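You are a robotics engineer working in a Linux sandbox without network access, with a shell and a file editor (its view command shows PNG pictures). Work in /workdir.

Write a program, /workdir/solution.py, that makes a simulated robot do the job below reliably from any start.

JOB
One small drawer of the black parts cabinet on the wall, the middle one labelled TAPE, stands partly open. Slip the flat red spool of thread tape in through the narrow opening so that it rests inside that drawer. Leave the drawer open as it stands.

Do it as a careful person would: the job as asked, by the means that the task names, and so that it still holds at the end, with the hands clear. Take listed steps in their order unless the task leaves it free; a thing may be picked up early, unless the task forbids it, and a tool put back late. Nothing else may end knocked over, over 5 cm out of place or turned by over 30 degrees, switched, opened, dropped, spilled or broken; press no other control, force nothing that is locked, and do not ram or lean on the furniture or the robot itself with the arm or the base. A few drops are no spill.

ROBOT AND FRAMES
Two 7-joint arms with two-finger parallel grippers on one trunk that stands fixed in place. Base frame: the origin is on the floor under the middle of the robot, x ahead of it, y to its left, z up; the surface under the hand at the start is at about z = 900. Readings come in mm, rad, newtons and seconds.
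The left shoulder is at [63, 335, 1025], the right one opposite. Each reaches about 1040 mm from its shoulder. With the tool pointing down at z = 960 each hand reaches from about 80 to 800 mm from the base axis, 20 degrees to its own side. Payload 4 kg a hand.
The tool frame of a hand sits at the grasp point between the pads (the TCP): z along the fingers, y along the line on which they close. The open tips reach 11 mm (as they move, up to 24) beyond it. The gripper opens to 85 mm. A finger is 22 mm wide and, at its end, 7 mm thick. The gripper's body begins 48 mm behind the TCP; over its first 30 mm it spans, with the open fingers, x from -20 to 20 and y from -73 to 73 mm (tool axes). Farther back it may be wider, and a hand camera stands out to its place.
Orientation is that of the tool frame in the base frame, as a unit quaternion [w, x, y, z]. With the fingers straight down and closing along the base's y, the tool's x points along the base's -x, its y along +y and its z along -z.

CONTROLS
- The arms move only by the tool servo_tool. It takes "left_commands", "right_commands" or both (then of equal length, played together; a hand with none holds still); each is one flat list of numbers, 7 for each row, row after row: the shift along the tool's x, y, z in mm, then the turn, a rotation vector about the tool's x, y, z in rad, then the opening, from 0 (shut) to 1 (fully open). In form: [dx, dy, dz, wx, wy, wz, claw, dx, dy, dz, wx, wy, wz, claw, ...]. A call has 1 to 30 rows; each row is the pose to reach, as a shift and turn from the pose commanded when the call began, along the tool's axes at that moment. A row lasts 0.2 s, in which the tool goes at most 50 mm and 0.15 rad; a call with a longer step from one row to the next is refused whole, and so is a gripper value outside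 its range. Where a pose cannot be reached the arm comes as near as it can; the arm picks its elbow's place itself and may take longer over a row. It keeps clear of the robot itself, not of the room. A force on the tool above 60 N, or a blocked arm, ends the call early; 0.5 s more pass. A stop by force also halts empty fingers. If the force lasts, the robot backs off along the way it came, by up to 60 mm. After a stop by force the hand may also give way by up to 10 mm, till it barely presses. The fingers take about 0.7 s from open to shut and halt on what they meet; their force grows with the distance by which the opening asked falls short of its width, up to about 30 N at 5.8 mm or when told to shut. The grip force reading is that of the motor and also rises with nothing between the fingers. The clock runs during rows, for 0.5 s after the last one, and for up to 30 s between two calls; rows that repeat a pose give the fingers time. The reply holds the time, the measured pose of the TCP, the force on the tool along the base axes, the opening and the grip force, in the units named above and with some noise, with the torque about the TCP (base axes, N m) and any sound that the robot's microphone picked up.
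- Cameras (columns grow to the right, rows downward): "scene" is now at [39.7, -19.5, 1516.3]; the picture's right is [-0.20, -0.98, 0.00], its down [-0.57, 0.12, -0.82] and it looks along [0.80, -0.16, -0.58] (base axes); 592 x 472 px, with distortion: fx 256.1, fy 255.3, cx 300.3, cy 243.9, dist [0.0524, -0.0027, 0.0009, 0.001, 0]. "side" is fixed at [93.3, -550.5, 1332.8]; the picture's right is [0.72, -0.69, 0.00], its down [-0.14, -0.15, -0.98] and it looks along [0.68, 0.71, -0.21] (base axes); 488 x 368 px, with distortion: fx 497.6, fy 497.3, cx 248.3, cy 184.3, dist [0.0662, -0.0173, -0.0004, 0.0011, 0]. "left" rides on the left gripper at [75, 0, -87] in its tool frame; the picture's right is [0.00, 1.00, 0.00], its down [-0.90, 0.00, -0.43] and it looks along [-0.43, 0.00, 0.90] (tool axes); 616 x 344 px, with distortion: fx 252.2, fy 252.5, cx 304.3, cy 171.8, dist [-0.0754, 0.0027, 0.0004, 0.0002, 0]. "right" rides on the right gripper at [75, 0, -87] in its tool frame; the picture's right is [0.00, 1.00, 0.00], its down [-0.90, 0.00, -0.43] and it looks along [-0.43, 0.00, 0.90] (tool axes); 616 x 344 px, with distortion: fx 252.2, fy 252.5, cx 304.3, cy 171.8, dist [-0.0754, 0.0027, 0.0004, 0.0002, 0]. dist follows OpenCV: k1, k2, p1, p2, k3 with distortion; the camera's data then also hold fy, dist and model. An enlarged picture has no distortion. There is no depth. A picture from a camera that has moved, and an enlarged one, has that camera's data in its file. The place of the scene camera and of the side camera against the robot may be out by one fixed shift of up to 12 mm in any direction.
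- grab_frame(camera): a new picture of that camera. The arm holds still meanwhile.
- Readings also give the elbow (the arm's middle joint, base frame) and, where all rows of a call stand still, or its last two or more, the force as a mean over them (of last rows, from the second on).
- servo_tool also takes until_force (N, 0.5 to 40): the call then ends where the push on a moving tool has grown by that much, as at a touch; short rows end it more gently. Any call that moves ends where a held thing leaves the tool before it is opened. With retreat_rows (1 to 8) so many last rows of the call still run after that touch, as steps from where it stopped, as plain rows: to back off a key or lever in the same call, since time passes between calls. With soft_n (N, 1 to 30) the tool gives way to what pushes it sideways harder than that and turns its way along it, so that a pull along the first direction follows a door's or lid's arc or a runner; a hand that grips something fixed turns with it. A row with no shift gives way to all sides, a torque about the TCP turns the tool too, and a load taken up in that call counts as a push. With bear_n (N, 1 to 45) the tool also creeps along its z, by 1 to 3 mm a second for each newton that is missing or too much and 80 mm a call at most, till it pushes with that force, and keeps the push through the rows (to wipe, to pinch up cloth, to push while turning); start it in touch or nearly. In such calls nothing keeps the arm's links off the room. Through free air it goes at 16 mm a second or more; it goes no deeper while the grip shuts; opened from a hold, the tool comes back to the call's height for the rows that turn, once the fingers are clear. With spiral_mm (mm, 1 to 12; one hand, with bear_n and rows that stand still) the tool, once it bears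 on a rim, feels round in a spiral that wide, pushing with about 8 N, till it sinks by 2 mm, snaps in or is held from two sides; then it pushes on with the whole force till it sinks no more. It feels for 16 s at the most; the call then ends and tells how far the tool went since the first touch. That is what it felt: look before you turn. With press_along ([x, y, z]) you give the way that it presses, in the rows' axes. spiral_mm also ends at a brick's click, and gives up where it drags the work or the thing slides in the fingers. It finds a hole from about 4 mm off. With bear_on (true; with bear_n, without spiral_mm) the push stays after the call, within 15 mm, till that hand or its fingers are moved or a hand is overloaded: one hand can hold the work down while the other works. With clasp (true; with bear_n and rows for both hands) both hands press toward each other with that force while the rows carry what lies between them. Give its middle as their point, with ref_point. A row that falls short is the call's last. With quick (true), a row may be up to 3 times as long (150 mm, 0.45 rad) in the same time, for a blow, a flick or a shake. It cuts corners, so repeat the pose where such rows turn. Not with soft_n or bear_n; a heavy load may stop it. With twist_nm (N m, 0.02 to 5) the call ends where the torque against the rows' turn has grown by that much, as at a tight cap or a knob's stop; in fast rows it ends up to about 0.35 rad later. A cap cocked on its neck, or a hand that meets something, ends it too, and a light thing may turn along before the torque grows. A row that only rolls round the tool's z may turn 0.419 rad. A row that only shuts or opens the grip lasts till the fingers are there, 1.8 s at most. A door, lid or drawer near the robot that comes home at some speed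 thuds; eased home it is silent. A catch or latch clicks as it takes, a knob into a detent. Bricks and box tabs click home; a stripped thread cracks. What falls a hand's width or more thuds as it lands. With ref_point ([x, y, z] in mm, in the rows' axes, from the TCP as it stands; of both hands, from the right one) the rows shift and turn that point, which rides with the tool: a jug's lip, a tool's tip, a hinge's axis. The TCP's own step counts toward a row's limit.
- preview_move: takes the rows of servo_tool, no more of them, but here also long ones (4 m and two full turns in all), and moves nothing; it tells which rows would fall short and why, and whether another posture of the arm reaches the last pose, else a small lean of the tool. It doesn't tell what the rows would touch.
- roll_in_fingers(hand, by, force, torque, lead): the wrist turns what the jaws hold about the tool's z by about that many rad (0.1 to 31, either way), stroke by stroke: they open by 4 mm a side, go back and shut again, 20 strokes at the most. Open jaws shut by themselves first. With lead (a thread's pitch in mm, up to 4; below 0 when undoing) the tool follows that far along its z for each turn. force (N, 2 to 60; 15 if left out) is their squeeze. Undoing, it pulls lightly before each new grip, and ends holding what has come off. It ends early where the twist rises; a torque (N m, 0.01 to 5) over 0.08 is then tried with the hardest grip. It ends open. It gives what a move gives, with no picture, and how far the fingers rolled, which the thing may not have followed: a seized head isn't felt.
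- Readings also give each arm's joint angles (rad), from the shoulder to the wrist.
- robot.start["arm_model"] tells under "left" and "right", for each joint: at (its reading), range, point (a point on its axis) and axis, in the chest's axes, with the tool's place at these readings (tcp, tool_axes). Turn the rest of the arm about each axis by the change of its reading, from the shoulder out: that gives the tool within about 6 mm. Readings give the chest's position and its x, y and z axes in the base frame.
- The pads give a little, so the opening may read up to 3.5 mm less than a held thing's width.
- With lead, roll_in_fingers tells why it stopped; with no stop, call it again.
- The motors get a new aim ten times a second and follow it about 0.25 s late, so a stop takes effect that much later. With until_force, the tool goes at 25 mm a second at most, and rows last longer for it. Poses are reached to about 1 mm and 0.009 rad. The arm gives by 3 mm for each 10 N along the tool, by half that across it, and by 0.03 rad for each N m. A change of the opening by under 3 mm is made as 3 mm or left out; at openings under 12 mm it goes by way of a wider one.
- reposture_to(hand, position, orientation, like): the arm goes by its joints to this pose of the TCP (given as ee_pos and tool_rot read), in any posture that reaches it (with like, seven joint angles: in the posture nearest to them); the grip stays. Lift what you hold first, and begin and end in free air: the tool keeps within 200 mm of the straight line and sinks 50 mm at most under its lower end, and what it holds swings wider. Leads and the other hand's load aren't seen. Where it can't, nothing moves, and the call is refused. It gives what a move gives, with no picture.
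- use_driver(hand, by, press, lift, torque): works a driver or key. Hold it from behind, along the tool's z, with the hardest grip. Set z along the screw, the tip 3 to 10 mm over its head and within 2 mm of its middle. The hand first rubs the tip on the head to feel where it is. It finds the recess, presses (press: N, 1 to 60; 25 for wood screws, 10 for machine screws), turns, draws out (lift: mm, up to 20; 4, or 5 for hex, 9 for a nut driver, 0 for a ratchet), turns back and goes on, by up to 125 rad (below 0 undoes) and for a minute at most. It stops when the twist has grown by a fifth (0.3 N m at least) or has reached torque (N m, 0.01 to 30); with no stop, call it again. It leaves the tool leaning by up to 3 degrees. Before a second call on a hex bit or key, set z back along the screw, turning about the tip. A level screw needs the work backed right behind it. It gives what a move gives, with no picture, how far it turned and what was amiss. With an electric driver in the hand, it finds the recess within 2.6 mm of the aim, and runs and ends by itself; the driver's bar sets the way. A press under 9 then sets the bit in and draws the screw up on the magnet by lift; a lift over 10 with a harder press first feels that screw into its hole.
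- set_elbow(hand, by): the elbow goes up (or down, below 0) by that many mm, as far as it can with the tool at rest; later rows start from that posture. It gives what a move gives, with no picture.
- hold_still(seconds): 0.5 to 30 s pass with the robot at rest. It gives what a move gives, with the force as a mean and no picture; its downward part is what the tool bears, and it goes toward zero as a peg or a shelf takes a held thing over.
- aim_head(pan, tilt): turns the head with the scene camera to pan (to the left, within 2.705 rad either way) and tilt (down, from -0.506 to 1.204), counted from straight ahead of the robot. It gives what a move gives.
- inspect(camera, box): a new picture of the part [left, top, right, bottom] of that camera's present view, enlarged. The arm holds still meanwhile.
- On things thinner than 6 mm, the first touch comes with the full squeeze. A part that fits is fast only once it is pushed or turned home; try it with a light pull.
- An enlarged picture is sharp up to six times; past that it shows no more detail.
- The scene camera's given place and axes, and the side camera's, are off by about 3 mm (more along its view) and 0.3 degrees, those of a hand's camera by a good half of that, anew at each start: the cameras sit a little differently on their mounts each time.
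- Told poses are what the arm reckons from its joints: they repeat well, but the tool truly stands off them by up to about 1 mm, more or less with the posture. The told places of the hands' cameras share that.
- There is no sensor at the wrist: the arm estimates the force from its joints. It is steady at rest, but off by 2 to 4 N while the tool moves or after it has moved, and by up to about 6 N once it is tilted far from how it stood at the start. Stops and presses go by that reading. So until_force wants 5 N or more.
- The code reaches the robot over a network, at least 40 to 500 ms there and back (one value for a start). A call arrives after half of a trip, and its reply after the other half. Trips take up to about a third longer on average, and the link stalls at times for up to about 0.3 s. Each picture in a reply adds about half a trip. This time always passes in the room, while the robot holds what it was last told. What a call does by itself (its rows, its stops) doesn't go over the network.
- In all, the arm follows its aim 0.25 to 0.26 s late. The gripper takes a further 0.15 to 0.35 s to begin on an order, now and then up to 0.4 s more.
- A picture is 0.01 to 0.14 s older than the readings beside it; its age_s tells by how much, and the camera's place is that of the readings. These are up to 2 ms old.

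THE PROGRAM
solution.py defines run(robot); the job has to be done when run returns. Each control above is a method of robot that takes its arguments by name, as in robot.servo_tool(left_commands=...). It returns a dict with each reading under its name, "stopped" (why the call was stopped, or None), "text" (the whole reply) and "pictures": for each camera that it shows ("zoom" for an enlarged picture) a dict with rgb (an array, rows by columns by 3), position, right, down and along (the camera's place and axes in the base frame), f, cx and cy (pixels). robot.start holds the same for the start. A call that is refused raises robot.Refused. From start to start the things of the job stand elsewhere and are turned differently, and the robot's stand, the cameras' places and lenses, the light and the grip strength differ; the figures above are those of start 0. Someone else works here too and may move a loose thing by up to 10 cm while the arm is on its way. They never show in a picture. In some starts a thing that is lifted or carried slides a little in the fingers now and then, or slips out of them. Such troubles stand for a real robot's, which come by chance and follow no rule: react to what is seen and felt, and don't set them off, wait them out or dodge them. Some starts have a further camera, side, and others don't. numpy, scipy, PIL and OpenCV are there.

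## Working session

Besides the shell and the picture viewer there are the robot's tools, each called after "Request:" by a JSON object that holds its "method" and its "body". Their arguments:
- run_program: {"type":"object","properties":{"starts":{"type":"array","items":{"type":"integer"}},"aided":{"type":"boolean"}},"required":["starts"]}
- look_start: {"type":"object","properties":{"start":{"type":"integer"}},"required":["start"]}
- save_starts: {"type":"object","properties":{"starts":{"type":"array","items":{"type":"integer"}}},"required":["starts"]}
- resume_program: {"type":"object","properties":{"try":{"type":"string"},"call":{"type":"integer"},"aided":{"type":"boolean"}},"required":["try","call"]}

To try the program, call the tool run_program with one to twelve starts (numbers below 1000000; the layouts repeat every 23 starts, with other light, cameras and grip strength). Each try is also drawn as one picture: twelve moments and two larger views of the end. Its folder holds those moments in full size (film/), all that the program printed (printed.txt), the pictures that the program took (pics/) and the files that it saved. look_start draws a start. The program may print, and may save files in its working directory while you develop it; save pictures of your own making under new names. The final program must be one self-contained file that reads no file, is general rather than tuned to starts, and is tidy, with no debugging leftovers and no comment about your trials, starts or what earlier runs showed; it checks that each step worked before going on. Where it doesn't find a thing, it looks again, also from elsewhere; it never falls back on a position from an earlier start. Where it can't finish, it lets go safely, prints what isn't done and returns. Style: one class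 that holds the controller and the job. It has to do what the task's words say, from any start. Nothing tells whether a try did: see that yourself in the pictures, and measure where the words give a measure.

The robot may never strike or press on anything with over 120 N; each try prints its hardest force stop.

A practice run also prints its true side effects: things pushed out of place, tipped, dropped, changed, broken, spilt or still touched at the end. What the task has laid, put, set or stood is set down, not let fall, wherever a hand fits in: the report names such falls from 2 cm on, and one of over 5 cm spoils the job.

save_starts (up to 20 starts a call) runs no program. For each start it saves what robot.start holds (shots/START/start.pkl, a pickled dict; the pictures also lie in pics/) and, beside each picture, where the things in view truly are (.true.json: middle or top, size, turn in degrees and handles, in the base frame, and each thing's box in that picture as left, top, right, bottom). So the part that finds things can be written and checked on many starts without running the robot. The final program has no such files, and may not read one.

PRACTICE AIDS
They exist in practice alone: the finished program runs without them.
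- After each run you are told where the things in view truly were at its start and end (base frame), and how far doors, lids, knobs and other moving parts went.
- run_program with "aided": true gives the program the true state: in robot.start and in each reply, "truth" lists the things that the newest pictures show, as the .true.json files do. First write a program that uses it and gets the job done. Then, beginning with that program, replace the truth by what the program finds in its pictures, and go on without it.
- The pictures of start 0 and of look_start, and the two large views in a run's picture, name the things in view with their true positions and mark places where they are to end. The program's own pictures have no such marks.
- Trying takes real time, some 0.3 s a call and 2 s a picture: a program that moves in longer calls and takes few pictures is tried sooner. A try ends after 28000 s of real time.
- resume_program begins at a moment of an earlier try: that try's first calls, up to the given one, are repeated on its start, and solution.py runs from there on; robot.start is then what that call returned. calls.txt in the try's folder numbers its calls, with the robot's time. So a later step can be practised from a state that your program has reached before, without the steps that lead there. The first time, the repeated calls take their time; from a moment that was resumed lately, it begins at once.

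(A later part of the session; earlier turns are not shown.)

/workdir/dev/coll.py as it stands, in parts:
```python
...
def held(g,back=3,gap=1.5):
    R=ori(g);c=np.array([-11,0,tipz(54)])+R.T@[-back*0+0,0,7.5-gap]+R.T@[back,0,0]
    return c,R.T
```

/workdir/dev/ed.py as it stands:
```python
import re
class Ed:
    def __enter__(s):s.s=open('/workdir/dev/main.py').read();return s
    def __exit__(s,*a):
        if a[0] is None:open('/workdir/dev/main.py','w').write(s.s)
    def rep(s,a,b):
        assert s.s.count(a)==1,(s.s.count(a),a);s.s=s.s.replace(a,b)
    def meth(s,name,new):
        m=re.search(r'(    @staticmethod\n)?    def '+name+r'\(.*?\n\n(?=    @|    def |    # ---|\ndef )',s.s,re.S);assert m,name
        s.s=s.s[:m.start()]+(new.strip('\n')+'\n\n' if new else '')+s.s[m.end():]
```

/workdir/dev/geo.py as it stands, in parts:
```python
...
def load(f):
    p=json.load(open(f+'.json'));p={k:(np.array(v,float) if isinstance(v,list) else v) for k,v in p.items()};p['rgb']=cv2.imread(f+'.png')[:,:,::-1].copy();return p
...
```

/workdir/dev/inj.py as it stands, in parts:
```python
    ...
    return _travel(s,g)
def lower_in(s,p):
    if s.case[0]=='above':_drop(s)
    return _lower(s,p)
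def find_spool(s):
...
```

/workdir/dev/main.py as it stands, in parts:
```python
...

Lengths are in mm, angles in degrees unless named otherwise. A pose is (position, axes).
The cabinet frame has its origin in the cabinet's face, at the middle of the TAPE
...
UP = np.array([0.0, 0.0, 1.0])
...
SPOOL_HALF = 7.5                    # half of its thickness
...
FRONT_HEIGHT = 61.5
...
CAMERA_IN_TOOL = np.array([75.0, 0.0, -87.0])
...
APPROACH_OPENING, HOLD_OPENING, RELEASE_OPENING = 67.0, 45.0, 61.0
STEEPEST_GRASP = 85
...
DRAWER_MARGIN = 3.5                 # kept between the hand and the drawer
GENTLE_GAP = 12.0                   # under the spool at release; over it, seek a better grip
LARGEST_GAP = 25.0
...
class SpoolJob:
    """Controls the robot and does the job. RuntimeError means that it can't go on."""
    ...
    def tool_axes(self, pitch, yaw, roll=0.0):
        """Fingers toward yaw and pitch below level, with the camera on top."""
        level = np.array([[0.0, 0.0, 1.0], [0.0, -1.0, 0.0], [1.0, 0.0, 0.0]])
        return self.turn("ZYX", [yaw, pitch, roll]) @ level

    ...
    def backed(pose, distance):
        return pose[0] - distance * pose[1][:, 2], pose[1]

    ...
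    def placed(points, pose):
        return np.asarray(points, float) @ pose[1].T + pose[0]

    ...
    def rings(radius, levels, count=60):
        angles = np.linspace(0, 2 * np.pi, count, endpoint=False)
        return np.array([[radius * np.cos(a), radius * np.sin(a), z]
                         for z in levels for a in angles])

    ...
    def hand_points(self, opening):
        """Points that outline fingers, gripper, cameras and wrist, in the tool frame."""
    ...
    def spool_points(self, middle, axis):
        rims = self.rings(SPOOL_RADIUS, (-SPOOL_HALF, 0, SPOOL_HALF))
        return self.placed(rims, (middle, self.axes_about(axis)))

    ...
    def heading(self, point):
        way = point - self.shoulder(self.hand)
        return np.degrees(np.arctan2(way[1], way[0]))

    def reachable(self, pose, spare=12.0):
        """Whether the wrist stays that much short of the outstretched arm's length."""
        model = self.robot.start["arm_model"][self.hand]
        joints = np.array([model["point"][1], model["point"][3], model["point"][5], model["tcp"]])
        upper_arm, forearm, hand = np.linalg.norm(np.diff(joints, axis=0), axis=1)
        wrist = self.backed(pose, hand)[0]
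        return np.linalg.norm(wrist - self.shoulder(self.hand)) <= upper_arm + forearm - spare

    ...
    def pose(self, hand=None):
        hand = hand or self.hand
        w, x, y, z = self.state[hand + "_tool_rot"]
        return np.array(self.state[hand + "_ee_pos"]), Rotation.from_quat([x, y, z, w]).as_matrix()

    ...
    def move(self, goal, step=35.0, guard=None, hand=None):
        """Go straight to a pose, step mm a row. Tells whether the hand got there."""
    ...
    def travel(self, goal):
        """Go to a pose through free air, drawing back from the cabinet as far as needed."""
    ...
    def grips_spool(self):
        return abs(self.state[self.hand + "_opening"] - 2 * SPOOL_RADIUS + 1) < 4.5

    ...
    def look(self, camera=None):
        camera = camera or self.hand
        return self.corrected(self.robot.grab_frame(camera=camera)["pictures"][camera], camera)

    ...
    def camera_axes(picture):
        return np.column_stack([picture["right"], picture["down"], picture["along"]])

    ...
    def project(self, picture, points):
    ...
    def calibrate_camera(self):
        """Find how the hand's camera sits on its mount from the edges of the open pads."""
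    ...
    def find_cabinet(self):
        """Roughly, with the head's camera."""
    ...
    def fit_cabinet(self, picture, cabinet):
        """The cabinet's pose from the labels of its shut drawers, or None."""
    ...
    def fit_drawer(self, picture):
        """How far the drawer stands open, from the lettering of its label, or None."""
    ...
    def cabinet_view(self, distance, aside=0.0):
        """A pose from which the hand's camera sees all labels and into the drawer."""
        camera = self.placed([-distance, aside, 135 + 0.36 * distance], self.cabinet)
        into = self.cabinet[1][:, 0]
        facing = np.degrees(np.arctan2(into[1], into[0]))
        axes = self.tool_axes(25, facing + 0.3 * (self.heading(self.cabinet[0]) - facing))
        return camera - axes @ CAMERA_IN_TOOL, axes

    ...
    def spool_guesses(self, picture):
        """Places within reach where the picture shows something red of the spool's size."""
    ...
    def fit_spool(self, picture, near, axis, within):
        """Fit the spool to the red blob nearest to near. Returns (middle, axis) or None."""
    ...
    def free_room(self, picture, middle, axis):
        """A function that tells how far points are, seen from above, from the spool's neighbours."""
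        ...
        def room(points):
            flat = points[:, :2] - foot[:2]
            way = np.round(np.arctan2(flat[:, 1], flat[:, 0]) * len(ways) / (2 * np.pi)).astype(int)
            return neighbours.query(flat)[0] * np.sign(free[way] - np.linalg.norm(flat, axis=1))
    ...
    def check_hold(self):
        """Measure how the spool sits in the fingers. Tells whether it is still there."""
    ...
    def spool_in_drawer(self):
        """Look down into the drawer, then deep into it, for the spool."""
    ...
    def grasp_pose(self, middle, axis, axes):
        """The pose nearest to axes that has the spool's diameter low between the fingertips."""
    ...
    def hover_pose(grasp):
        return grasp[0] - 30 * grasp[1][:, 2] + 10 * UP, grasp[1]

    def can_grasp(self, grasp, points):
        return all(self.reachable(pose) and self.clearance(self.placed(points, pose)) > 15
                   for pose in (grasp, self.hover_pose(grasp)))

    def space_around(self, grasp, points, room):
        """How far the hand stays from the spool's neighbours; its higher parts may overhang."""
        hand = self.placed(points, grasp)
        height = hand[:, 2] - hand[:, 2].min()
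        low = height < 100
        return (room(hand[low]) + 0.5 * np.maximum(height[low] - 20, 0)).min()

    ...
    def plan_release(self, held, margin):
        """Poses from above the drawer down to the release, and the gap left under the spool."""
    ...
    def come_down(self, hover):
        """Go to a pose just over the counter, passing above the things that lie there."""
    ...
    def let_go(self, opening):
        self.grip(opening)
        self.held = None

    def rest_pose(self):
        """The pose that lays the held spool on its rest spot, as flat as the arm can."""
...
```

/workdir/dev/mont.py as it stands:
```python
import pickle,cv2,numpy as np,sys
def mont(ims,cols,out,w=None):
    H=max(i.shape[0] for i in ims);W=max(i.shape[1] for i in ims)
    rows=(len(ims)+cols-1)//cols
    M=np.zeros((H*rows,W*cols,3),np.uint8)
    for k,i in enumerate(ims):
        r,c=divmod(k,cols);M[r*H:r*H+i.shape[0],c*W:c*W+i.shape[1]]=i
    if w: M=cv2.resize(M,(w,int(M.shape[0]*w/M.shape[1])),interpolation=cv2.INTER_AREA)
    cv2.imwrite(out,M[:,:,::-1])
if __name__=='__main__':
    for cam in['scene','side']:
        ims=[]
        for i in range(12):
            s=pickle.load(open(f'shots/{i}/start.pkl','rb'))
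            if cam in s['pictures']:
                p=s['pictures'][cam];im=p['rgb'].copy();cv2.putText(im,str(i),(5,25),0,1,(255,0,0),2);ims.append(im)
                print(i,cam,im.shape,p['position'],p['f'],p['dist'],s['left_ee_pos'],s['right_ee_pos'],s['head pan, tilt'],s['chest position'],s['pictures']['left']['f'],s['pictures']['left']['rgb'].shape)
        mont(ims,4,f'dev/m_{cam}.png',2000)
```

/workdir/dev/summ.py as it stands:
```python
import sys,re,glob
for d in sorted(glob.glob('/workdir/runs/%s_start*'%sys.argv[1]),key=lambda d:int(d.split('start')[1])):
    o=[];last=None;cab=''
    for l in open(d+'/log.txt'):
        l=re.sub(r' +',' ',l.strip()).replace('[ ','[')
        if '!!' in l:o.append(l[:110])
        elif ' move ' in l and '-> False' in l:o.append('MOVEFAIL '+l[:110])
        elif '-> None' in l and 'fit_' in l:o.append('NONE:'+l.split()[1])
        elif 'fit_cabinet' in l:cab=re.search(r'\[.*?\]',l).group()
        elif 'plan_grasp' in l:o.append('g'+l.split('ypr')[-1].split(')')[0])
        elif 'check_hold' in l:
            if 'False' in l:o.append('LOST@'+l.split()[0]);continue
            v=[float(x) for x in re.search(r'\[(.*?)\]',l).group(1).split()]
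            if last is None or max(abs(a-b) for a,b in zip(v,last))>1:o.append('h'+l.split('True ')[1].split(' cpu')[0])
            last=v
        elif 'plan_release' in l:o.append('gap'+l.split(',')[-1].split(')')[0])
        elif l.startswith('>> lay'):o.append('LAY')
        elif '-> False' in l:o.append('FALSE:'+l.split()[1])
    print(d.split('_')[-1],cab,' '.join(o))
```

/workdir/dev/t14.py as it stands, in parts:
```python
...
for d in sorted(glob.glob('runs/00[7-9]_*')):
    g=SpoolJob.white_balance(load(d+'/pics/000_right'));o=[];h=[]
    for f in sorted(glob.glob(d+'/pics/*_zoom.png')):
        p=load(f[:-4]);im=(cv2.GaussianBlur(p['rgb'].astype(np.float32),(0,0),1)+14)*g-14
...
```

```bash
cd /workdir; cp dev/main.py solution.py; python3 dev/summ.py $(ls runs | tail -1 | cut -c1-3) | cut -c1-900
```

```text
start0 [933.5 2.9 1096.9] !! case ('carry', 0.6) gap9.76 g[34. 80. 0.] h([-1.2 0.3 16.7],ax[17. -0. -98.]) gap9.28 !! harness drop at [713. 25.2 1110.4] !! None ['heard: thud'] LOST@53.5 NONE:fit_spool NONE:fit_spool FALSE:spool_in_drawer g[30. 60. -0.] h([-0.4 0.4 19.3],ax[49. -0. -87.]) gap14.33 LAY g[31. 65. -0.] gap12.08 LAY g[34. 85. 0.] h([-1.6 0.3 16.2],ax[10. -0. -99.]) gap9.15
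start1 [883.8 4.1 1096.3] !! case ('moved', 70) gap2.18 g[39. 85. 0.] NONE:fit_spool FALSE:pick g[39. 85. -0.] h([-0.5 0.2 16.6],ax[9. 0. -100.]) gap1.34
start2 [932.9 -45.5 1095.4] !! case ('carry', 0.5) gap5.98 g[-15. 65. 0.] h([-0.2 0.2 19.4],ax[42. 1. -91.]) gap8.27 !! harness drop at [760.5 -26.4 1082.3] !! None ['heard: thud'] LOST@51.9 NONE:fit_spool NONE:fit_spool FALSE:spool_in_drawer g[23. 60. -0.] gap10.25
start3 [883.4 -47.1 1094.3] !! case ('carry', 0.35) gap1.11 g[40. 85. 0.] h([-1.1 -0.1 15.2],ax[10. 0. -99.]) gap1.00 !! harness drop at [567.7 -1.7 1046.4] LOST@43.8 NONE:fit_spool NONE:fit_spool FALSE:spool_in_drawer g[33. 85. -0.] h([0.4 0. 16. ],ax[9. -1. -100.]) gap1.00
start4 [933.6 4.9 1095. ] !! case ('left', 0) NONE:fit_cabinet gap9.02 g[-27. 85. -0.] h([-0.8 0.1 15.7],ax[10. 0. -100.]) gap8.09
start5 [933. -45.1 1095.3] !! case ('above', 0) gap5.98 g[35. 65. 0.] h([0.2 0.3 18.8],ax[42. 1. -91.]) gap8.94 !! harness drop at [854.6 -54.5 1201.6] LOST@58.6 NONE:fit_spool NONE:fit_spool FALSE:spool_in_drawer NONE:fit_spool NONE:fit_spool NONE:fit_spool NONE:fit_spool NONE:fit_spool NONE:fit_spool NONE:fit_spool NONE:fit_spool NONE:fit_spool
start6 [983.4 -45.9 1095.4] !! case ('carry', 0.8) gap16.97 g[29. 85. 0.] h([-3.6 0.3 15.6],ax[11. 0. -99.]) gap13.37 !! harness drop at [772.9 -43.3 1159.9] !! None ['heard: thud'] LOST@56.1 NONE:fit_spool NONE:fit_spool FALSE:spool_in_drawer g[55. 30. 0.] h([-4. 0.3 18.7],ax[88. 5. -47.]) gap22.44 LAY h([-3.7 0.1 21.4],ax[88. 3. -47.]) g[45. 35. 0.] h([-3.5 0.4 18.3],ax[84. 4. -54.]) gap24.04 LAY g[55. 30. 0.] h([-4.3 0.2 19.2],ax[88. 5. -47.]) gap22.72
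start7 [933.2 -46. 1095.1] !! case ('carry', 1.0) NONE:fit_cabinet gap6.02 g[48. 85. -0.] h([-0.7 -0.1 15.3],ax[10. -0. -99.]) gap5.32 !! harness drop at [752.1 -55.6 1206.6] !! None ['heard: thud'] LOST@51.1 NONE:fit_spool NONE:fit_spool FALSE:spool_in_drawer g61.2 plan_grasp -> None
start8 [933.3 -46.2 1095.5] !! case ('moved', 20) gap6.07 g[-4. 70. 0.] FALSE:pick g[56. 75. 0.] h([0.5 0.2 17.8],ax[28. -1. -96.]) gap7.10
start9 [881.6 -42.4 1095.5] !! case ('carry', 0.9) gap1.00 g[35. 85. 0.] h([-0.7 0.3 16.3],ax[10. 1. -100.]) gap1.00 !! harness drop at [682.1 -39.8 1182.9] !! None ['heard: thud'] LOST@49.7 NONE:fit_spool FALSE:spool_in_drawer g[1. 30. 0.] h([-2.6 0.1 21.7],ax[86. 1. -52.]) gap1.00 h([-8.8 0.4 20.2],ax[90. 1. -43.]) gap1.00
```

```bash
cd /workdir; for s in 0 6; do grep -E "plan_grasp|plan_rest" runs/012_start$s/log.txt | cut -c1-80; done; grep -A8 ">> spool_in" runs/012_start5/log.txt | cut -c1-110; for s in 0 5 6; do ls runs/012_start$s/pics/*.png | xargs -n1 basename | sed 's/.png//' | tail -n +18 | head -14| tr '\n' ' '; echo; done
```

```text
 28.7 plan_grasp  -> ([658.8  66.5 923.6],ypr[34. 80.  0.])  
 28.7 plan_rest_spot  -> [643.2  57.7 907.3]  
 63.9 plan_grasp  -> ([783.5  75.3 924.7],ypr[30. 60. -0.])  
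 63.9 plan_rest_spot  -> [773.9  89.7 907.8]  
100.6 plan_grasp  -> ([767.7  85.8 925.5],ypr[31. 65. -0.])  
100.6 plan_rest_spot  -> [638.7  53.3 908.1]  
137.5 plan_grasp  -> ([638.5  53.4 922.9],ypr[34. 85.  0.])  
137.5 plan_rest_spot  -> [639.   53.7 907.4]  
 29.7 plan_grasp  -> ([655.7  -0.9 922.3],ypr[29. 85.  0.])  
 29.7 plan_rest_spot  -> [653.4  -2.2 906.8]  
 66.4 plan_grasp  -> ([854.1 214.7 921.1],ypr[55. 30.  0.])  
 66.4 plan_rest_spot  -> [862.4 226.7 908. ]  
104.1 plan_grasp  -> ([854.  216.3 922.9],ypr[45. 35.  0.])  
104.1 plan_rest_spot  -> [863.4 225.8 908.6]  
141.8 plan_grasp  -> ([854.8 213.4 922.1],ypr[55. 30.  0.])  
141.8 plan_rest_spot  -> [863.1 225.4 909.1]  
>> spool_in_drawer
 63.1 move (([ 838.5  -45.1 1216.8],ypr[19. 25. -0.])) -> True err [0.4 0.2 0.3] F [-2.8, 0.2, -0.4] q [ 0.2  
 63.1 fit_spool  -> None fit 0.50 n 38 true ([887.0, -68.0, 1102.0], 0) cpu 1.0
 66.7 move (([ 730.   -40.5 1215.6],ypr[ 6. 25. -0.])) -> True err [-0.3 -0.5  0.3] F [-2.0, 0.1, 0.2] q [ 0.8
 66.7 fit_spool  -> None fit 0.50 n 38 true ([887.0, -68.0, 1102.0], 0) cpu 1.1
 66.7 spool_in_drawer  -> False  cpu 2.1
>> pick
 70.7 grip (85.00) -> None (85.2, 0.0, [-2.0, 0.1, 0.3]) 
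 70.7 spool_guesses  -> ()  
042_right 045_scene 047_right 048_zoom 052_right 053_zoom 057_right 060_right 062_zoom 067_right 068_zoom 075_scene 077_right 078_zoom 
038_zoom 045_right 048_right 050_scene 051_right 052_left 053_side 057_scene 059_scene 061_scene 065_right 067_right 070_right 072_right 
042_right 045_scene 047_right 048_zoom 052_right 053_zoom 057_right 060_right 062_zoom 067_right 068_zoom 075_scene 077_right 078_zoom 
```

```bash
cd /workdir; cat > dev/t16.py <<'E'
import numpy as np,cv2,pickle
from main import *
from geo import load
from mont import mont
class Fake:
    def __init__(s,st):s.start=st
j=SpoolJob(Fake(pickle.load(open('/workdir/shots/0/start.pkl','rb'))));ims=[]
for f,m in(('runs/012_start0/pics/047_right',(788,78,907.5)),('runs/012_start6/pics/047_right',(862,226,907.5))):
    p=load(f);m=np.array(m);room=j.free_room(p,m,UP)
    g=np.stack(np.meshgrid(np.arange(-220,220,8),np.arange(-220,220,8),[0]),-1).reshape(-1,3)+m
    im=p['rgb'].copy()
    for q in j.project(p,g[room(g)>0]):cv2.circle(im,tuple(q.astype(int)),0,(0,160,0),-1)
    ims.append(im)
ims+=[load('runs/012_start5/pics/%s_right'%n)['rgb'] for n in('045','048')]
mont(ims,2,'/tmp/m.png',1100)
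E
python3 dev/t16.py
```

```text
(no output)
```

View /tmp/m.png

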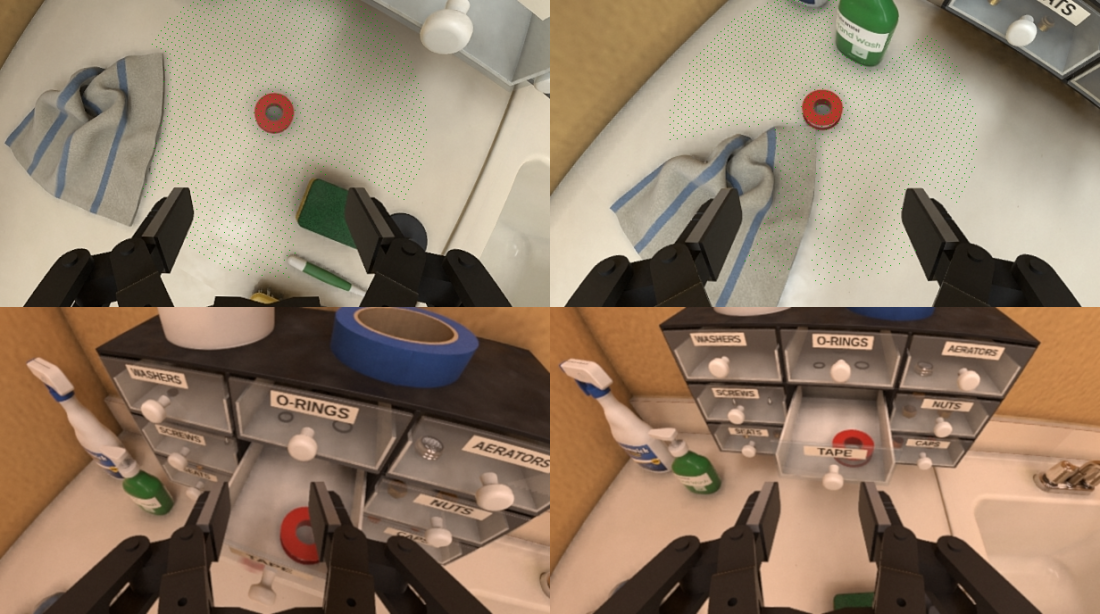

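```bash
cd /workdir/dev; cat > e_.py <<'E'
from ed import Ed
with Ed() as e:
    e.rep("LARGEST_GRIP_OFFSET = 4.0\n","LAY_DOWN_PITCH = 60                 # the least, where the arm's reach allows\nLARGEST_GRIP_OFFSET = 4.0\n")
    e.meth('plan_rest_spot','''
    def plan_rest_spot(self, middle, axis, grasp, room):
        """The free place near the spool that allows the steepest grip, and the hand's yaw there."""
        def grasp_at(spot, pitch):
            return self.grasp_pose(spot, UP, self.tool_axes(pitch, self.heading(spot)))

        points = self.hand_points(APPROACH_OPENING)[::3]
        here = np.array([*middle[:2], self.spool_points(middle, axis)[:, 2].min() + SPOOL_HALF])
        spots = here + np.vstack([self.rings(radius, [0], 36) for radius in range(10, 190, 15)])
        spots = [spot for spot in spots
                 if self.space_around(grasp_at(spot, LAY_DOWN_PITCH), points, room) > 10]
        for pitch, spot in itertools.product(range(STEEPEST_GRASP, 40, -5), spots):
            steep = grasp_at(spot, pitch)
            if self.reachable(self.hover_pose(steep), 18) and self.can_grasp(steep, points):
                return spot, self.heading(spot)
        return here, np.degrees(np.arctan2(grasp[1][0, 1], -grasp[1][1, 1]))
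''')
    e.rep('''self.rest_spot = self.plan_rest_spot(middle, axis, grasp, room)
        self.rest_yaw = np.degrees(np.arctan2(grasp[1][0, 1], -grasp[1][1, 1]))''','''self.rest_spot, self.rest_yaw = self.plan_rest_spot(middle, axis, grasp, room)''')
    e.rep('''        for pitch in np.arange(min(flat, 95) if 22 < flat < 150 else STEEPEST_GRASP, 15, -3):''','''        for pitch in np.arange(np.clip(flat, LAY_DOWN_PITCH, 95), 22, -3):''')
    e.rep('''on its rest spot, as flat as the arm can."""''','''on its rest spot, flat or nearly so."""''')
    e.rep('''        above = self.placed([-self.drawer_out, 0, FRONT_HEIGHT + 60], self.cabinet), axes
        for view in (above, self.cabinet_view(250)):
''','''        above = [(self.placed([-self.drawer_out, aside, FRONT_HEIGHT + 60], self.cabinet), axes)
                 for aside in (0, -35, 25)]
        for view in (*above, self.cabinet_view(250)):
''')
    e.rep('''"""Poses from above the drawer down to the release, and the gap left under the spool."""''','''"""Poses from before the drawer in to the release, and the gap left under the spool."""''')
    e.rep('''                return [above, entry, self.backed(release, 5), release], gap''','''                before = above[0] - 70 * into, above[1]
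                return [before, above, entry, self.backed(release, 5), release], gap''')
    e.meth('place','''
    def has_slid(self, held):
        """Whether the spool has moved in the fingers since it sat as in held."""
        apart, _ = cKDTree(self.spool_points(*held)).query(self.spool_points(*self.held))
        return apart.max() > 2.8

    def place(self, margin):
        """Carry the spool into the drawer. False if it was laid down for a better grip instead."""
        for _ in range(5):
            planned = self.held
            path, gap = self.plan_release(planned, margin)
            if gap > (self.gentle_gap if self.regrips < REGRIPS else LARGEST_GAP):
                break
            arrived = self.travel(path[0])
            if self.check_hold() and arrived and not self.has_slid(planned):
                self.lower_in(path, planned)
            if not self.held:
                return True
        self.regrips += 1
        self.lay_down()
        return False
''')
    e.meth('lower_in','''
    def lower_in(self, path, planned):
        """Follow the path into the drawer, let go if all is as planned, and come back."""
        before, above, entry, almost, release = path
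        if (self.move(above, step=20) and self.move(entry, step=8, guard=8)
                and self.check_hold() and not self.has_slid(planned)):
            if self.move(almost, step=4, guard=7):
                self.move(release, step=2, guard=6)
            if np.linalg.norm(self.pose()[0] - release[0]) < 10:
                self.set_down = self.grips_spool()
                self.let_go(RELEASE_OPENING)
            self.move(entry, step=6)
        self.move(above, step=10)
        if self.held:
            self.move(before, step=20)
            self.check_hold()
''')
    e.rep('''            regrips = self.regrips
            self.place(DRAWER_MARGIN + 0.2 * attempt)
            if not self.held and self.regrips == regrips and self.spool_in_drawer():
''','''            self.set_down = False
            if self.place(DRAWER_MARGIN + 0.2 * attempt) and self.spool_in_drawer():
''')
    e.rep('''        else:
            print("Done:''','''        elif not self.set_down:
            print("The spool rests in the TAPE drawer, but it slipped in and was not set down.")
        else:
            print("Done:''')
    e.rep("        self.regrips = 0\n","        self.regrips = 0\n        self.set_down = False               # whether the hand let go in the drawer as planned\n")
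    e.rep("ATTEMPTS = 12\n","REGRIPS = 2\nATTEMPTS = 12\n")
    e.meth('lay_down','''
    def lay_down(self):
        """Lay the spool back on the counter and lift the hand off it."""
        self.come_down(self.hover_pose(self.rest_pose()))
        if not self.check_hold():
            return
        rest = self.rest_pose()
        for guard in (6, 9):
            self.move(rest, step=4, guard=guard)
            if self.pose()[0][2] - rest[0][2] < GENTLE_GAP:
                break
        self.let_go(APPROACH_OPENING)
        self.move(self.hover_pose(self.pose()), step=12)
''')
E
python3 e_.py; sed -i 's/^def lower_in(s,p):/def lower_in(s,p,h):/; s/    if s.case\[0\]==.above.:_drop(s)/    if s.case[0]=="above":s.move(p[1]);_drop(s)/; s/return _lower(s,p)/return _lower(s,p,h)/' inj.py; cd ..; cat dev/main.py dev/dbg.py dev/inj.py > solution.py; python3 -c "import solution"
```

```text
(no output)
```

Request:
{"method": "run_program", "body": {"starts": [0,5,6,10,11], "aided": true}}

```text
start 0: the program ran to its end; ended at 153 s after 96 calls; force stops 0; side effects: none; picture: runs/013_start0/film.png
truly, at the start (base frame, mm): thread tape spool middle [659.0, 68.0, 907.0], turned -64.0 degrees; tape drawer tray top [903.0, 4.0, 1095.0], turned -90.0 degrees; scrubbing brush middle [560.0, -97.0, 942.0], turned -87.0 degrees
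truly, at the end (base frame, mm): thread tape spool middle [920.0, 6.0, 1102.0], turned -95.0 degrees; tape drawer tray top [903.0, 4.0, 1095.0], turned -90.0 degrees; scrubbing brush middle [560.0, -97.0, 942.0], turned -87.0 degrees; toothbrush middle [635.0, -130.0, 908.0], turned -86.0 degrees; rag middle [642.0, 304.0, 912.0], its own corners [[659.0, 339.0, 903.0], [788.0, 271.0, 903.0], [553.0, 174.0, 907.0], [543.0, 427.0, 908.0]], 63% lying open
truly, parts that move: tape drawer slides from 0 (shut) to 115 (open) mm: 95 at the start, 95 to 95 on the way, 95 at the end; o-rings drawer slides from 0 (shut) to 115 (open) mm: 0 at the start, 0 to 0 on the way, 0 at the end; washers drawer slides from 0 (shut) to 115 (open) mm: 0 at the start, 0 to 0 on the way, 0 at the end; aerators drawer slides from 0 (shut) to 115 (open) mm: 0 at the start, 0 to 0 on the way, 0 at the end; screws drawer slides from 0 (shut) to 115 (open) mm: 0 at the start, 0 to 0 on the way, 0 at the end; top left unit drawer slides from 0 (shut) to 495 (open) mm: 0 at the start, 0 to 0 on the way, 0 at the end; elbows drawer slides from 0 (shut) to 115 (open) mm: 0 at the start, 0 to 0 on the way, 0 at the end; seats drawer slides from 0 (shut) to 115 (open) mm: 0 at the start, 0 to 0 on the way, 0 at the end
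Done: the spool rests in the TAPE drawer, which stands open as it did.

start 5: the program ran to its end; ended at 76 s after 43 calls; force stops 0; side effects: tape was dropped, not set down; thread tape spool was let fall 9 cm into its place; picture: runs/013_start5/film.png
truly, at the start (base frame, mm): thread tape spool middle [774.0, 1.0, 907.0], turned 103.0 degrees; tape drawer tray top [903.0, -46.0, 1095.0], turned -90.0 degrees; scrubbing brush middle [560.0, -147.0, 942.0], turned -87.0 degrees
truly, at the end (base frame, mm): thread tape spool middle [908.0, -51.0, 1102.0], turned 105.0 degrees; tape drawer tray top [903.0, -46.0, 1095.0], turned -90.0 degrees; scrubbing brush middle [560.0, -147.0, 942.0], turned -87.0 degrees; toothbrush middle [635.0, -180.0, 908.0], turned -86.0 degrees; rag middle [642.0, 254.0, 912.0], its own corners [[659.0, 289.0, 903.0], [788.0, 221.0, 903.0], [553.0, 124.0, 907.0], [543.0, 377.0, 908.0]], 63% lying open; sink stopper middle [725.0, -215.0, 913.0], turned -90.0 degrees
truly, parts that move: tape drawer slides from 0 (shut) to 115 (open) mm: 95 at the start, 95 to 95 on the way, 95 at the end; o-rings drawer slides from 0 (shut) to 115 (open) mm: 0 at the start, 0 to 0 on the way, 0 at the end; aerators drawer slides from 0 (shut) to 115 (open) mm: 0 at the start, 0 to 0 on the way, 0 at the end; washers drawer slides from 0 (shut) to 115 (open) mm: 0 at the start, 0 to 0 on the way, 0 at the end; screws drawer slides from 0 (shut) to 115 (open) mm: 0 at the start, 0 to 0 on the way, 0 at the end; elbows drawer slides from 0 (shut) to 115 (open) mm: 0 at the start, 0 to 0 on the way, 0 at the end; nuts drawer slides from 0 (shut) to 115 (open) mm: 0 at the start, 0 to 0 on the way, 0 at the end;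 seats drawer slides from 0 (shut) to 115 (open) mm: 0 at the start, 0 to 0 on the way, 0 at the end
The spool rests in the TAPE drawer, but it slipped in and was not set down.

start 6: the program ran to its end; ended at 92 s after 57 calls; force stops 0; side effects: tape was dropped, not set down; thread tape spool was let fall 20 cm into its place; picture: runs/013_start6/film.png
truly, at the start (base frame, mm): thread tape spool middle [653.0, -2.0, 907.0], turned -137.0 degrees; tape drawer tray top [953.0, -46.0, 1095.0], turned -90.0 degrees; scrubbing brush middle [610.0, -147.0, 942.0], turned -87.0 degrees
truly, at the end (base frame, mm): thread tape spool middle [1003.0, 47.0, 907.0], turned -162.0 degrees; tape drawer tray top [953.0, -46.0, 1095.0], turned -90.0 degrees; scrubbing brush middle [610.0, -147.0, 942.0], turned -87.0 degrees; toothbrush middle [685.0, -180.0, 908.0], turned -86.0 degrees
truly, parts that move: tape drawer slides from 0 (shut) to 115 (open) mm: 95 at the start, 95 to 95 on the way, 95 at the end; o-rings drawer slides from 0 (shut) to 115 (open) mm: 0 at the start, 0 to 0 on the way, 0 at the end; washers drawer slides from 0 (shut) to 115 (open) mm: 0 at the start, 0 to 0 on the way, 0 at the end; aerators drawer slides from 0 (shut) to 115 (open) mm: 0 at the start, 0 to 0 on the way, 0 at the end; top left unit drawer slides from 0 (shut) to 495 (open) mm: 0 at the start, 0 to 0 on the way, 0 at the end; second left unit drawer slides from 0 (shut) to 495 (open) mm: 0 at the start, 0 to 0 on the way, 0 at the end; elbows drawer slides from 0 (shut) to 115 (open) mm: 0 at the start, 0 to 0 on the way, 0 at the end; seats drawer slides from 0 (shut) to 115 (open) mm: 0 at the start, 0 to 0 on the way, 0 at the end
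Not done: the spool is not known to rest in the TAPE drawer; the spool lies where the hand can't grip it.

start 10: the program ran to its end; ended at 124 s after 71 calls; force stops 0; side effects: none; picture: runs/013_start10/film.png
truly, at the start (base frame, mm): thread tape spool middle [840.0, 72.0, 907.0], turned -144.0 degrees; tape drawer tray top [953.0, -46.0, 1095.0], turned -90.0 degrees; scrubbing brush middle [610.0, -147.0, 942.0], turned -87.0 degrees
truly, at the end (base frame, mm): thread tape spool middle [974.0, -39.0, 1102.0], turned -169.0 degrees; tape drawer tray top [953.0, -46.0, 1095.0], turned -90.0 degrees; scrubbing brush middle [610.0, -147.0, 942.0], turned -87.0 degrees; toothbrush middle [685.0, -180.0, 908.0], turned -86.0 degrees
truly, parts that move: tape drawer slides from 0 (shut) to 115 (open) mm: 95 at the start, 95 to 95 on the way, 95 at the end; o-rings drawer slides from 0 (shut) to 115 (open) mm: 0 at the start, 0 to 0 on the way, 0 at the end; aerators drawer slides from 0 (shut) to 115 (open) mm: 0 at the start, 0 to 0 on the way, 0 at the end; washers drawer slides from 0 (shut) to 115 (open) mm: 0 at the start, 0 to 0 on the way, 0 at the end; screws drawer slides from 0 (shut) to 115 (open) mm: -0 at the start, -0 to -0 on the way, -0 at the end; elbows drawer slides from 0 (shut) to 115 (open) mm: 0 at the start, 0 to 0 on the way, 0 at the end; seats drawer slides from 0 (shut) to 115 (open) mm: 0 at the start, 0 to 0 on the way, 0 at the end; soap dispenser pump slides from 0 (shut) to 13 (open) mm: -0 at the start, -0 to -0 on the way, -0 at the end
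Done: the spool rests in the TAPE drawer, which stands open as it did.

start 11: the program ran to its end; ended at 124 s after 96 calls; force stops 0; side effects: none; picture: runs/013_start11/film.png
truly, at the start (base frame, mm): thread tape spool middle [535.0, 54.0, 907.0], turned -153.0 degrees; tape drawer tray top [903.0, -46.0, 1095.0], turned -90.0 degrees; scrubbing brush middle [560.0, -147.0, 942.0], turned -87.0 degrees
truly, at the end (base frame, mm): thread tape spool middle [917.0, -51.0, 1102.0], turned 5.0 degrees; tape drawer tray top [903.0, -46.0, 1095.0], turned -90.0 degrees; scrubbing brush middle [560.0, -147.0, 942.0], turned -87.0 degrees; toothbrush middle [635.0, -180.0, 908.0], turned -86.0 degrees; rag middle [642.0, 254.0, 912.0], its own corners [[659.0, 289.0, 903.0], [788.0, 221.0, 903.0], [553.0, 124.0, 907.0], [543.0, 377.0, 908.0]], 63% lying open; sink stopper middle [725.0, -215.0, 913.0], turned -90.0 degrees
truly, parts that move: tape drawer slides from 0 (shut) to 115 (open) mm: 95 at the start, 95 to 95 on the way, 95 at the end; o-rings drawer slides from 0 (shut) to 115 (open) mm: 0 at the start, 0 to 0 on the way, 0 at the end; washers drawer slides from 0 (shut) to 115 (open) mm: 0 at the start, 0 to 0 on the way, 0 at the end; aerators drawer slides from 0 (shut) to 115 (open) mm: 0 at the start, 0 to 0 on the way, 0 at the end; screws drawer slides from 0 (shut) to 115 (open) mm: -0 at the start, -0 to -0 on the way, -0 at the end; top left unit drawer slides from 0 (shut) to 495 (open) mm: 0 at the start, 0 to 0 on the way, 0 at the end; second left unit drawer slides from 0 (shut) to 495 (open) mm: 0 at the start, 0 to 0 on the way, 0 at the end; elbows drawer slides from 0 (shut) to 115 (open) mm: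 0 at the start, 0 to 0 on the way, 0 at the end
Done: the spool rests in the TAPE drawer, which stands open as it did.
```

```bash
cd /workdir; cp dev/main.py solution.py; python3 dev/summ.py $(ls runs | tail -1 | cut -c1-3) | cut -c1-700; grep -h plan_rest runs/013*/log.txt
```

```text
start0 [933.7 3. 1096.6] !! case ('carry', 0.6) gap9.74 g[34. 80. 0.] h([-1.8 0.2 15.8],ax[17. -1. -99.]) gap8.86 !! harness drop at [730.1 22.4 1110.4] !! None ['heard: thud'] LOST@51.8 NONE:fit_spool NONE:fit_spool NONE:fit_spool NONE:fit_spool FALSE:spool_in_drawer g[28. 50. -0.] h([-1.5 0.1 18.8],ax[66. 0. -75.]) gap16.97 LAY FALSE:place g[30. 70. 0.] h([-0.4 0.2 17.6],ax[34. 0. -94.]) gap11.47
start5 [932.6 -44.7 1095.3] !! case ('above', 0) gap5.98 g[5. 70. 0.] h([-0.4 -0.1 18.5],ax[35. -0. -94.]) gap7.22 !! harness drop at [853.8 -54.8 1203.5] LOST@62.7
start6 [983.1 -45.6 1095.4] !! case ('carry', 0.8) gap16.96 g[29. 85. 0.] h([-4.9 -0. 15.7],ax[9. 0. -100.]) gap11.72 !! harness drop at [797.6 -47. 1160.1] !! None ['heard: thud'] LOST@53.6 NONE:fit_spool NONE:fit_spool NONE:fit_spool NONE:fit_spool FALSE:spool_in_drawer g86.5 plan_grasp -> None
start10 [982.5 -46. 1094.7] !! case ('carry', 0.3) gap16.87 g[28. 55. -0.] h([-3.5 0.5 17.7],ax[56. -0. -83.]) gap18.77 LAY FALSE:place !! harness drop at [701.6 13.6 1008.3] g[29. 75. 0.] h([-4.5 0.4 16.1],ax[28. -1. -96.]) gap14.06
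start11 [933.1 -46.3 1095.3] !! case ('carry', 0.7) gap5.94 g[39. 85. -0.] h([0.1 0.2 16. ],ax[10. 0. -100.]) gap6.21 !! harness drop at [706.8 -19.1 1132.9] !! None ['heard: thud'] LOST@45.1 NONE:fit_spool NONE:fit_spool NONE:fit_spool NONE:fit_spool FALSE:spool_in_drawer g[24. 45. -0.] h([-1.2 0.4 21.4],ax[70. 0. -71.]) gap13.07 LAY FALSE:place g[27. 75. 0.] h([-0.1 0.3 17.6],ax[27. 1. -96.]) gap6.78
 28.5 plan_rest_spot  -> ([635.2  72.5 907.8],35.41)  
 66.3 plan_rest_spot  -> ([754.3  66.2 907.3],30.09)  cpu 0.7
103.2 plan_rest_spot  -> ([642.5  48.2 908.1],33.43)  
 29.8 plan_rest_spot  -> ([732.7  32.2 904.7],28.70)  cpu 0.6
 72.7 plan_rest_spot  -> ([692.8  38.7 905.5],30.64)  
 24.6 plan_rest_spot  -> ([545.3  53.7 905.9],38.81)  
 55.8 plan_rest_spot  -> ([737.6  15.3 905.5],27.41)  cpu 0.6
 85.3 plan_rest_spot  -> ([669.8  15.7 905.7],29.99)  
 28.5 plan_rest_spot  -> ([705.2  13.7 906.2],28.46)  
 29.4 plan_rest_spot  -> ([663.2  -2.  906.4],28.99)  
```

```bash
cd /workdir; cat > dev/t17.py <<'E'
import os;os.environ['OPENBLAS_NUM_THREADS']='1'
import numpy as np,cv2,glob,pickle,re
from main import *
from geo import load
np.set_printoptions(precision=0,suppress=True,linewidth=200)
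st=pickle.load(open('/workdir/shots/0/start.pkl','rb'))
class Fake:
    def __init__(s,st,p):s.start=st;s.p=p
    def grab_frame(s,camera):return {'pictures':{'scene':s.p}}
    def aim_head(s,**k):pass
def cast(p,g,blur=0,noise=0):
    im=(p['rgb'].astype(np.float32)+14)*g-14
    if blur:im=cv2.GaussianBlur(im,(0,0),blur)
    return dict(p,rgb=np.clip(im+noise*np.random.randn(*im.shape),0,255).astype(np.uint8))
for name,a in(('plain',([1,1,1],)),('blue',([.4,1.2,2.2],)),('red',([1.6,1,.5],)),('bright',([1.35]*3,)),('dark',([.5]*3,0,4)),('blur',([1,1,1],1.0,5))):
    S=[];Er=[];G=[]
    for d in sorted(glob.glob('runs/011_*')):
        T=np.array([float(x) for x in re.findall(r'fit_cabinet  -> \(\[(.*?)\]',open(d+'/log.txt').read())[-1].split()])
        s=dict(st,pictures={'scene':cast(load(d+'/pics/000_scene'),*a)})
        j=SpoolJob(Fake(s,cast(load(sorted(glob.glob(d+'/pics/*_scene.png'))[1][:-4]),*a)))
        rf=j.refine_cabinet
        def r2(*a):r=rf(*a);S.append(r[0]);Er.append(r[1][0]-T);return 1,r[1]
        j.refine_cabinet=r2;j.find_cabinet();G.append(len(j.spool_guesses(j.look('scene'))))
    print(name,'score %.2f..%.2f'%(min(S),max(S)),np.abs(Er).max(0),G)
E
python3 dev/t17.py
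```

```text
plain score 0.63..0.66 [13. 10.  4.] [1, 1, 1, 1, 1, 1, 1, 1, 1, 1, 1, 1]
blue score 0.66..0.70 [13. 10.  4.] [1, 1, 1, 1, 1, 1, 1, 1, 1, 1, 1, 1]
red score 0.64..0.68 [13. 10.  4.] [1, 1, 1, 1, 1, 1, 1, 1, 1, 1, 1, 1]
bright score 0.63..0.67 [13. 10.  4.] [1, 1, 1, 1, 1, 1, 1, 1, 1, 1, 1, 1]
dark score 0.62..0.66 [13. 10.  4.] [1, 1, 1, 1, 1, 1, 1, 1, 1, 1, 1, 1]
blur score 0.61..0.65 [13. 10.  7.] [1, 1, 1, 1, 1, 1, 1, 1, 1, 1, 1, 1]
```

```bash
cd /workdir; cat > dev/t18.py <<'E'
import os;os.environ['OPENBLAS_NUM_THREADS']='1'
import numpy as np,cv2,glob,pickle,re
from main import *
from geo import load
np.set_printoptions(precision=1,suppress=True,linewidth=200)
st=pickle.load(open('/workdir/shots/0/start.pkl','rb'))
class Fake:
    def __init__(s,st):s.start=st
    def grab_frame(s,camera):return {'pictures':{camera:s.p}}
def cast(p,g,blur=0,noise=0):
    im=p['rgb'].astype(np.float32);o=np.minimum(im,14);im=(im+o)*g-o*np.minimum(1,np.array(g)*np.maximum(im/28,1))
    if blur:im=cv2.GaussianBlur(im,(0,0),blur)
    return dict(p,rgb=np.clip(im+noise*np.random.randn(*im.shape),0,255).astype(np.uint8))
vec=lambda s:np.array([float(x) for x in s.split()])
base={}
for name,a in(('plain',([1,1,1],)),('blue',([.4,1.2,2.2],)),('red',([1.5,1,.55],)),('bright',([1.35]*3,)),('dark',([.55]*3,0,4)),('blur',([1,1,1],0.9,5))):
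    fails=[];W=np.zeros(4)
    for d in sorted(glob.glob('runs/011_*'))[1:]+['runs/008_start24']:
        log=open(d+'/log.txt').read()
        T=vec(re.findall(r'fit_cabinet  -> \(\[(.*?)\]',log)[-1]);S=vec(re.findall(r'fit_spool  -> \(\[(.*?)\]',log)[1])
        f=Fake(dict(st,pictures={'right':cast(load(d+'/pics/000_right'),*a)}));j=SpoolJob(f)
        def see(fn):
            p=f.p=cast(load(fn[:-4]),*a)
            A=j.camera_axes(p)@Rotation.from_euler('ZXY',[90,-25.5,0],degrees=True).as_matrix().T
            j.pose=lambda h=None:(p['position']-A@CAMERA_IN_TOOL,A)
            return dict(p,gains=j.colour_gains['right'])
        R=sorted(glob.glob(d+'/pics/*_right.png'));Z=sorted(glob.glob(d+'/pics/*_zoom.png'));out={}
        see(R[1]);out['cal',0]=j.camera_mount if j.calibrate_camera() else None
        for k in(2,3):
            p=see(R[k]);c=j.fit_cabinet(p,(T+3,np.eye(3)));out['cab',k]=c and c[0];j.cabinet=c or (T,np.eye(3));out['drw',k]=j.fit_drawer(p)
        for k,fn in enumerate(R[4:7]+Z[:2]):
            s=j.fit_spool(see(fn),S,UP,25);out['spl',k]=s and s[0]
        for k,v in out.items():
            if v is None:fails.append(d[-2:]+k[0]+str(k[1]));continue
            b=base.setdefault((d,k),v);i=['cal','cab','drw','spl'].index(k[0]);W[i]=max(W[i],np.abs(v-b).max())
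    print(name,W,fails)
E
python3 dev/t18.py
```

```text
plain [0. 0. 0. 0.] []
blue [0.6 0.3 0.2 2. ] []
red [0.4 0.3 0.5 1.6] ['74drw2', '74drw3', '24drw2']
bright [0.6 0.5 0.5 1.6] []
dark [0.1 0.3 0.2 2.7] []
blur [0.1 0.4 0.5 4.5] ['70drw2']
```

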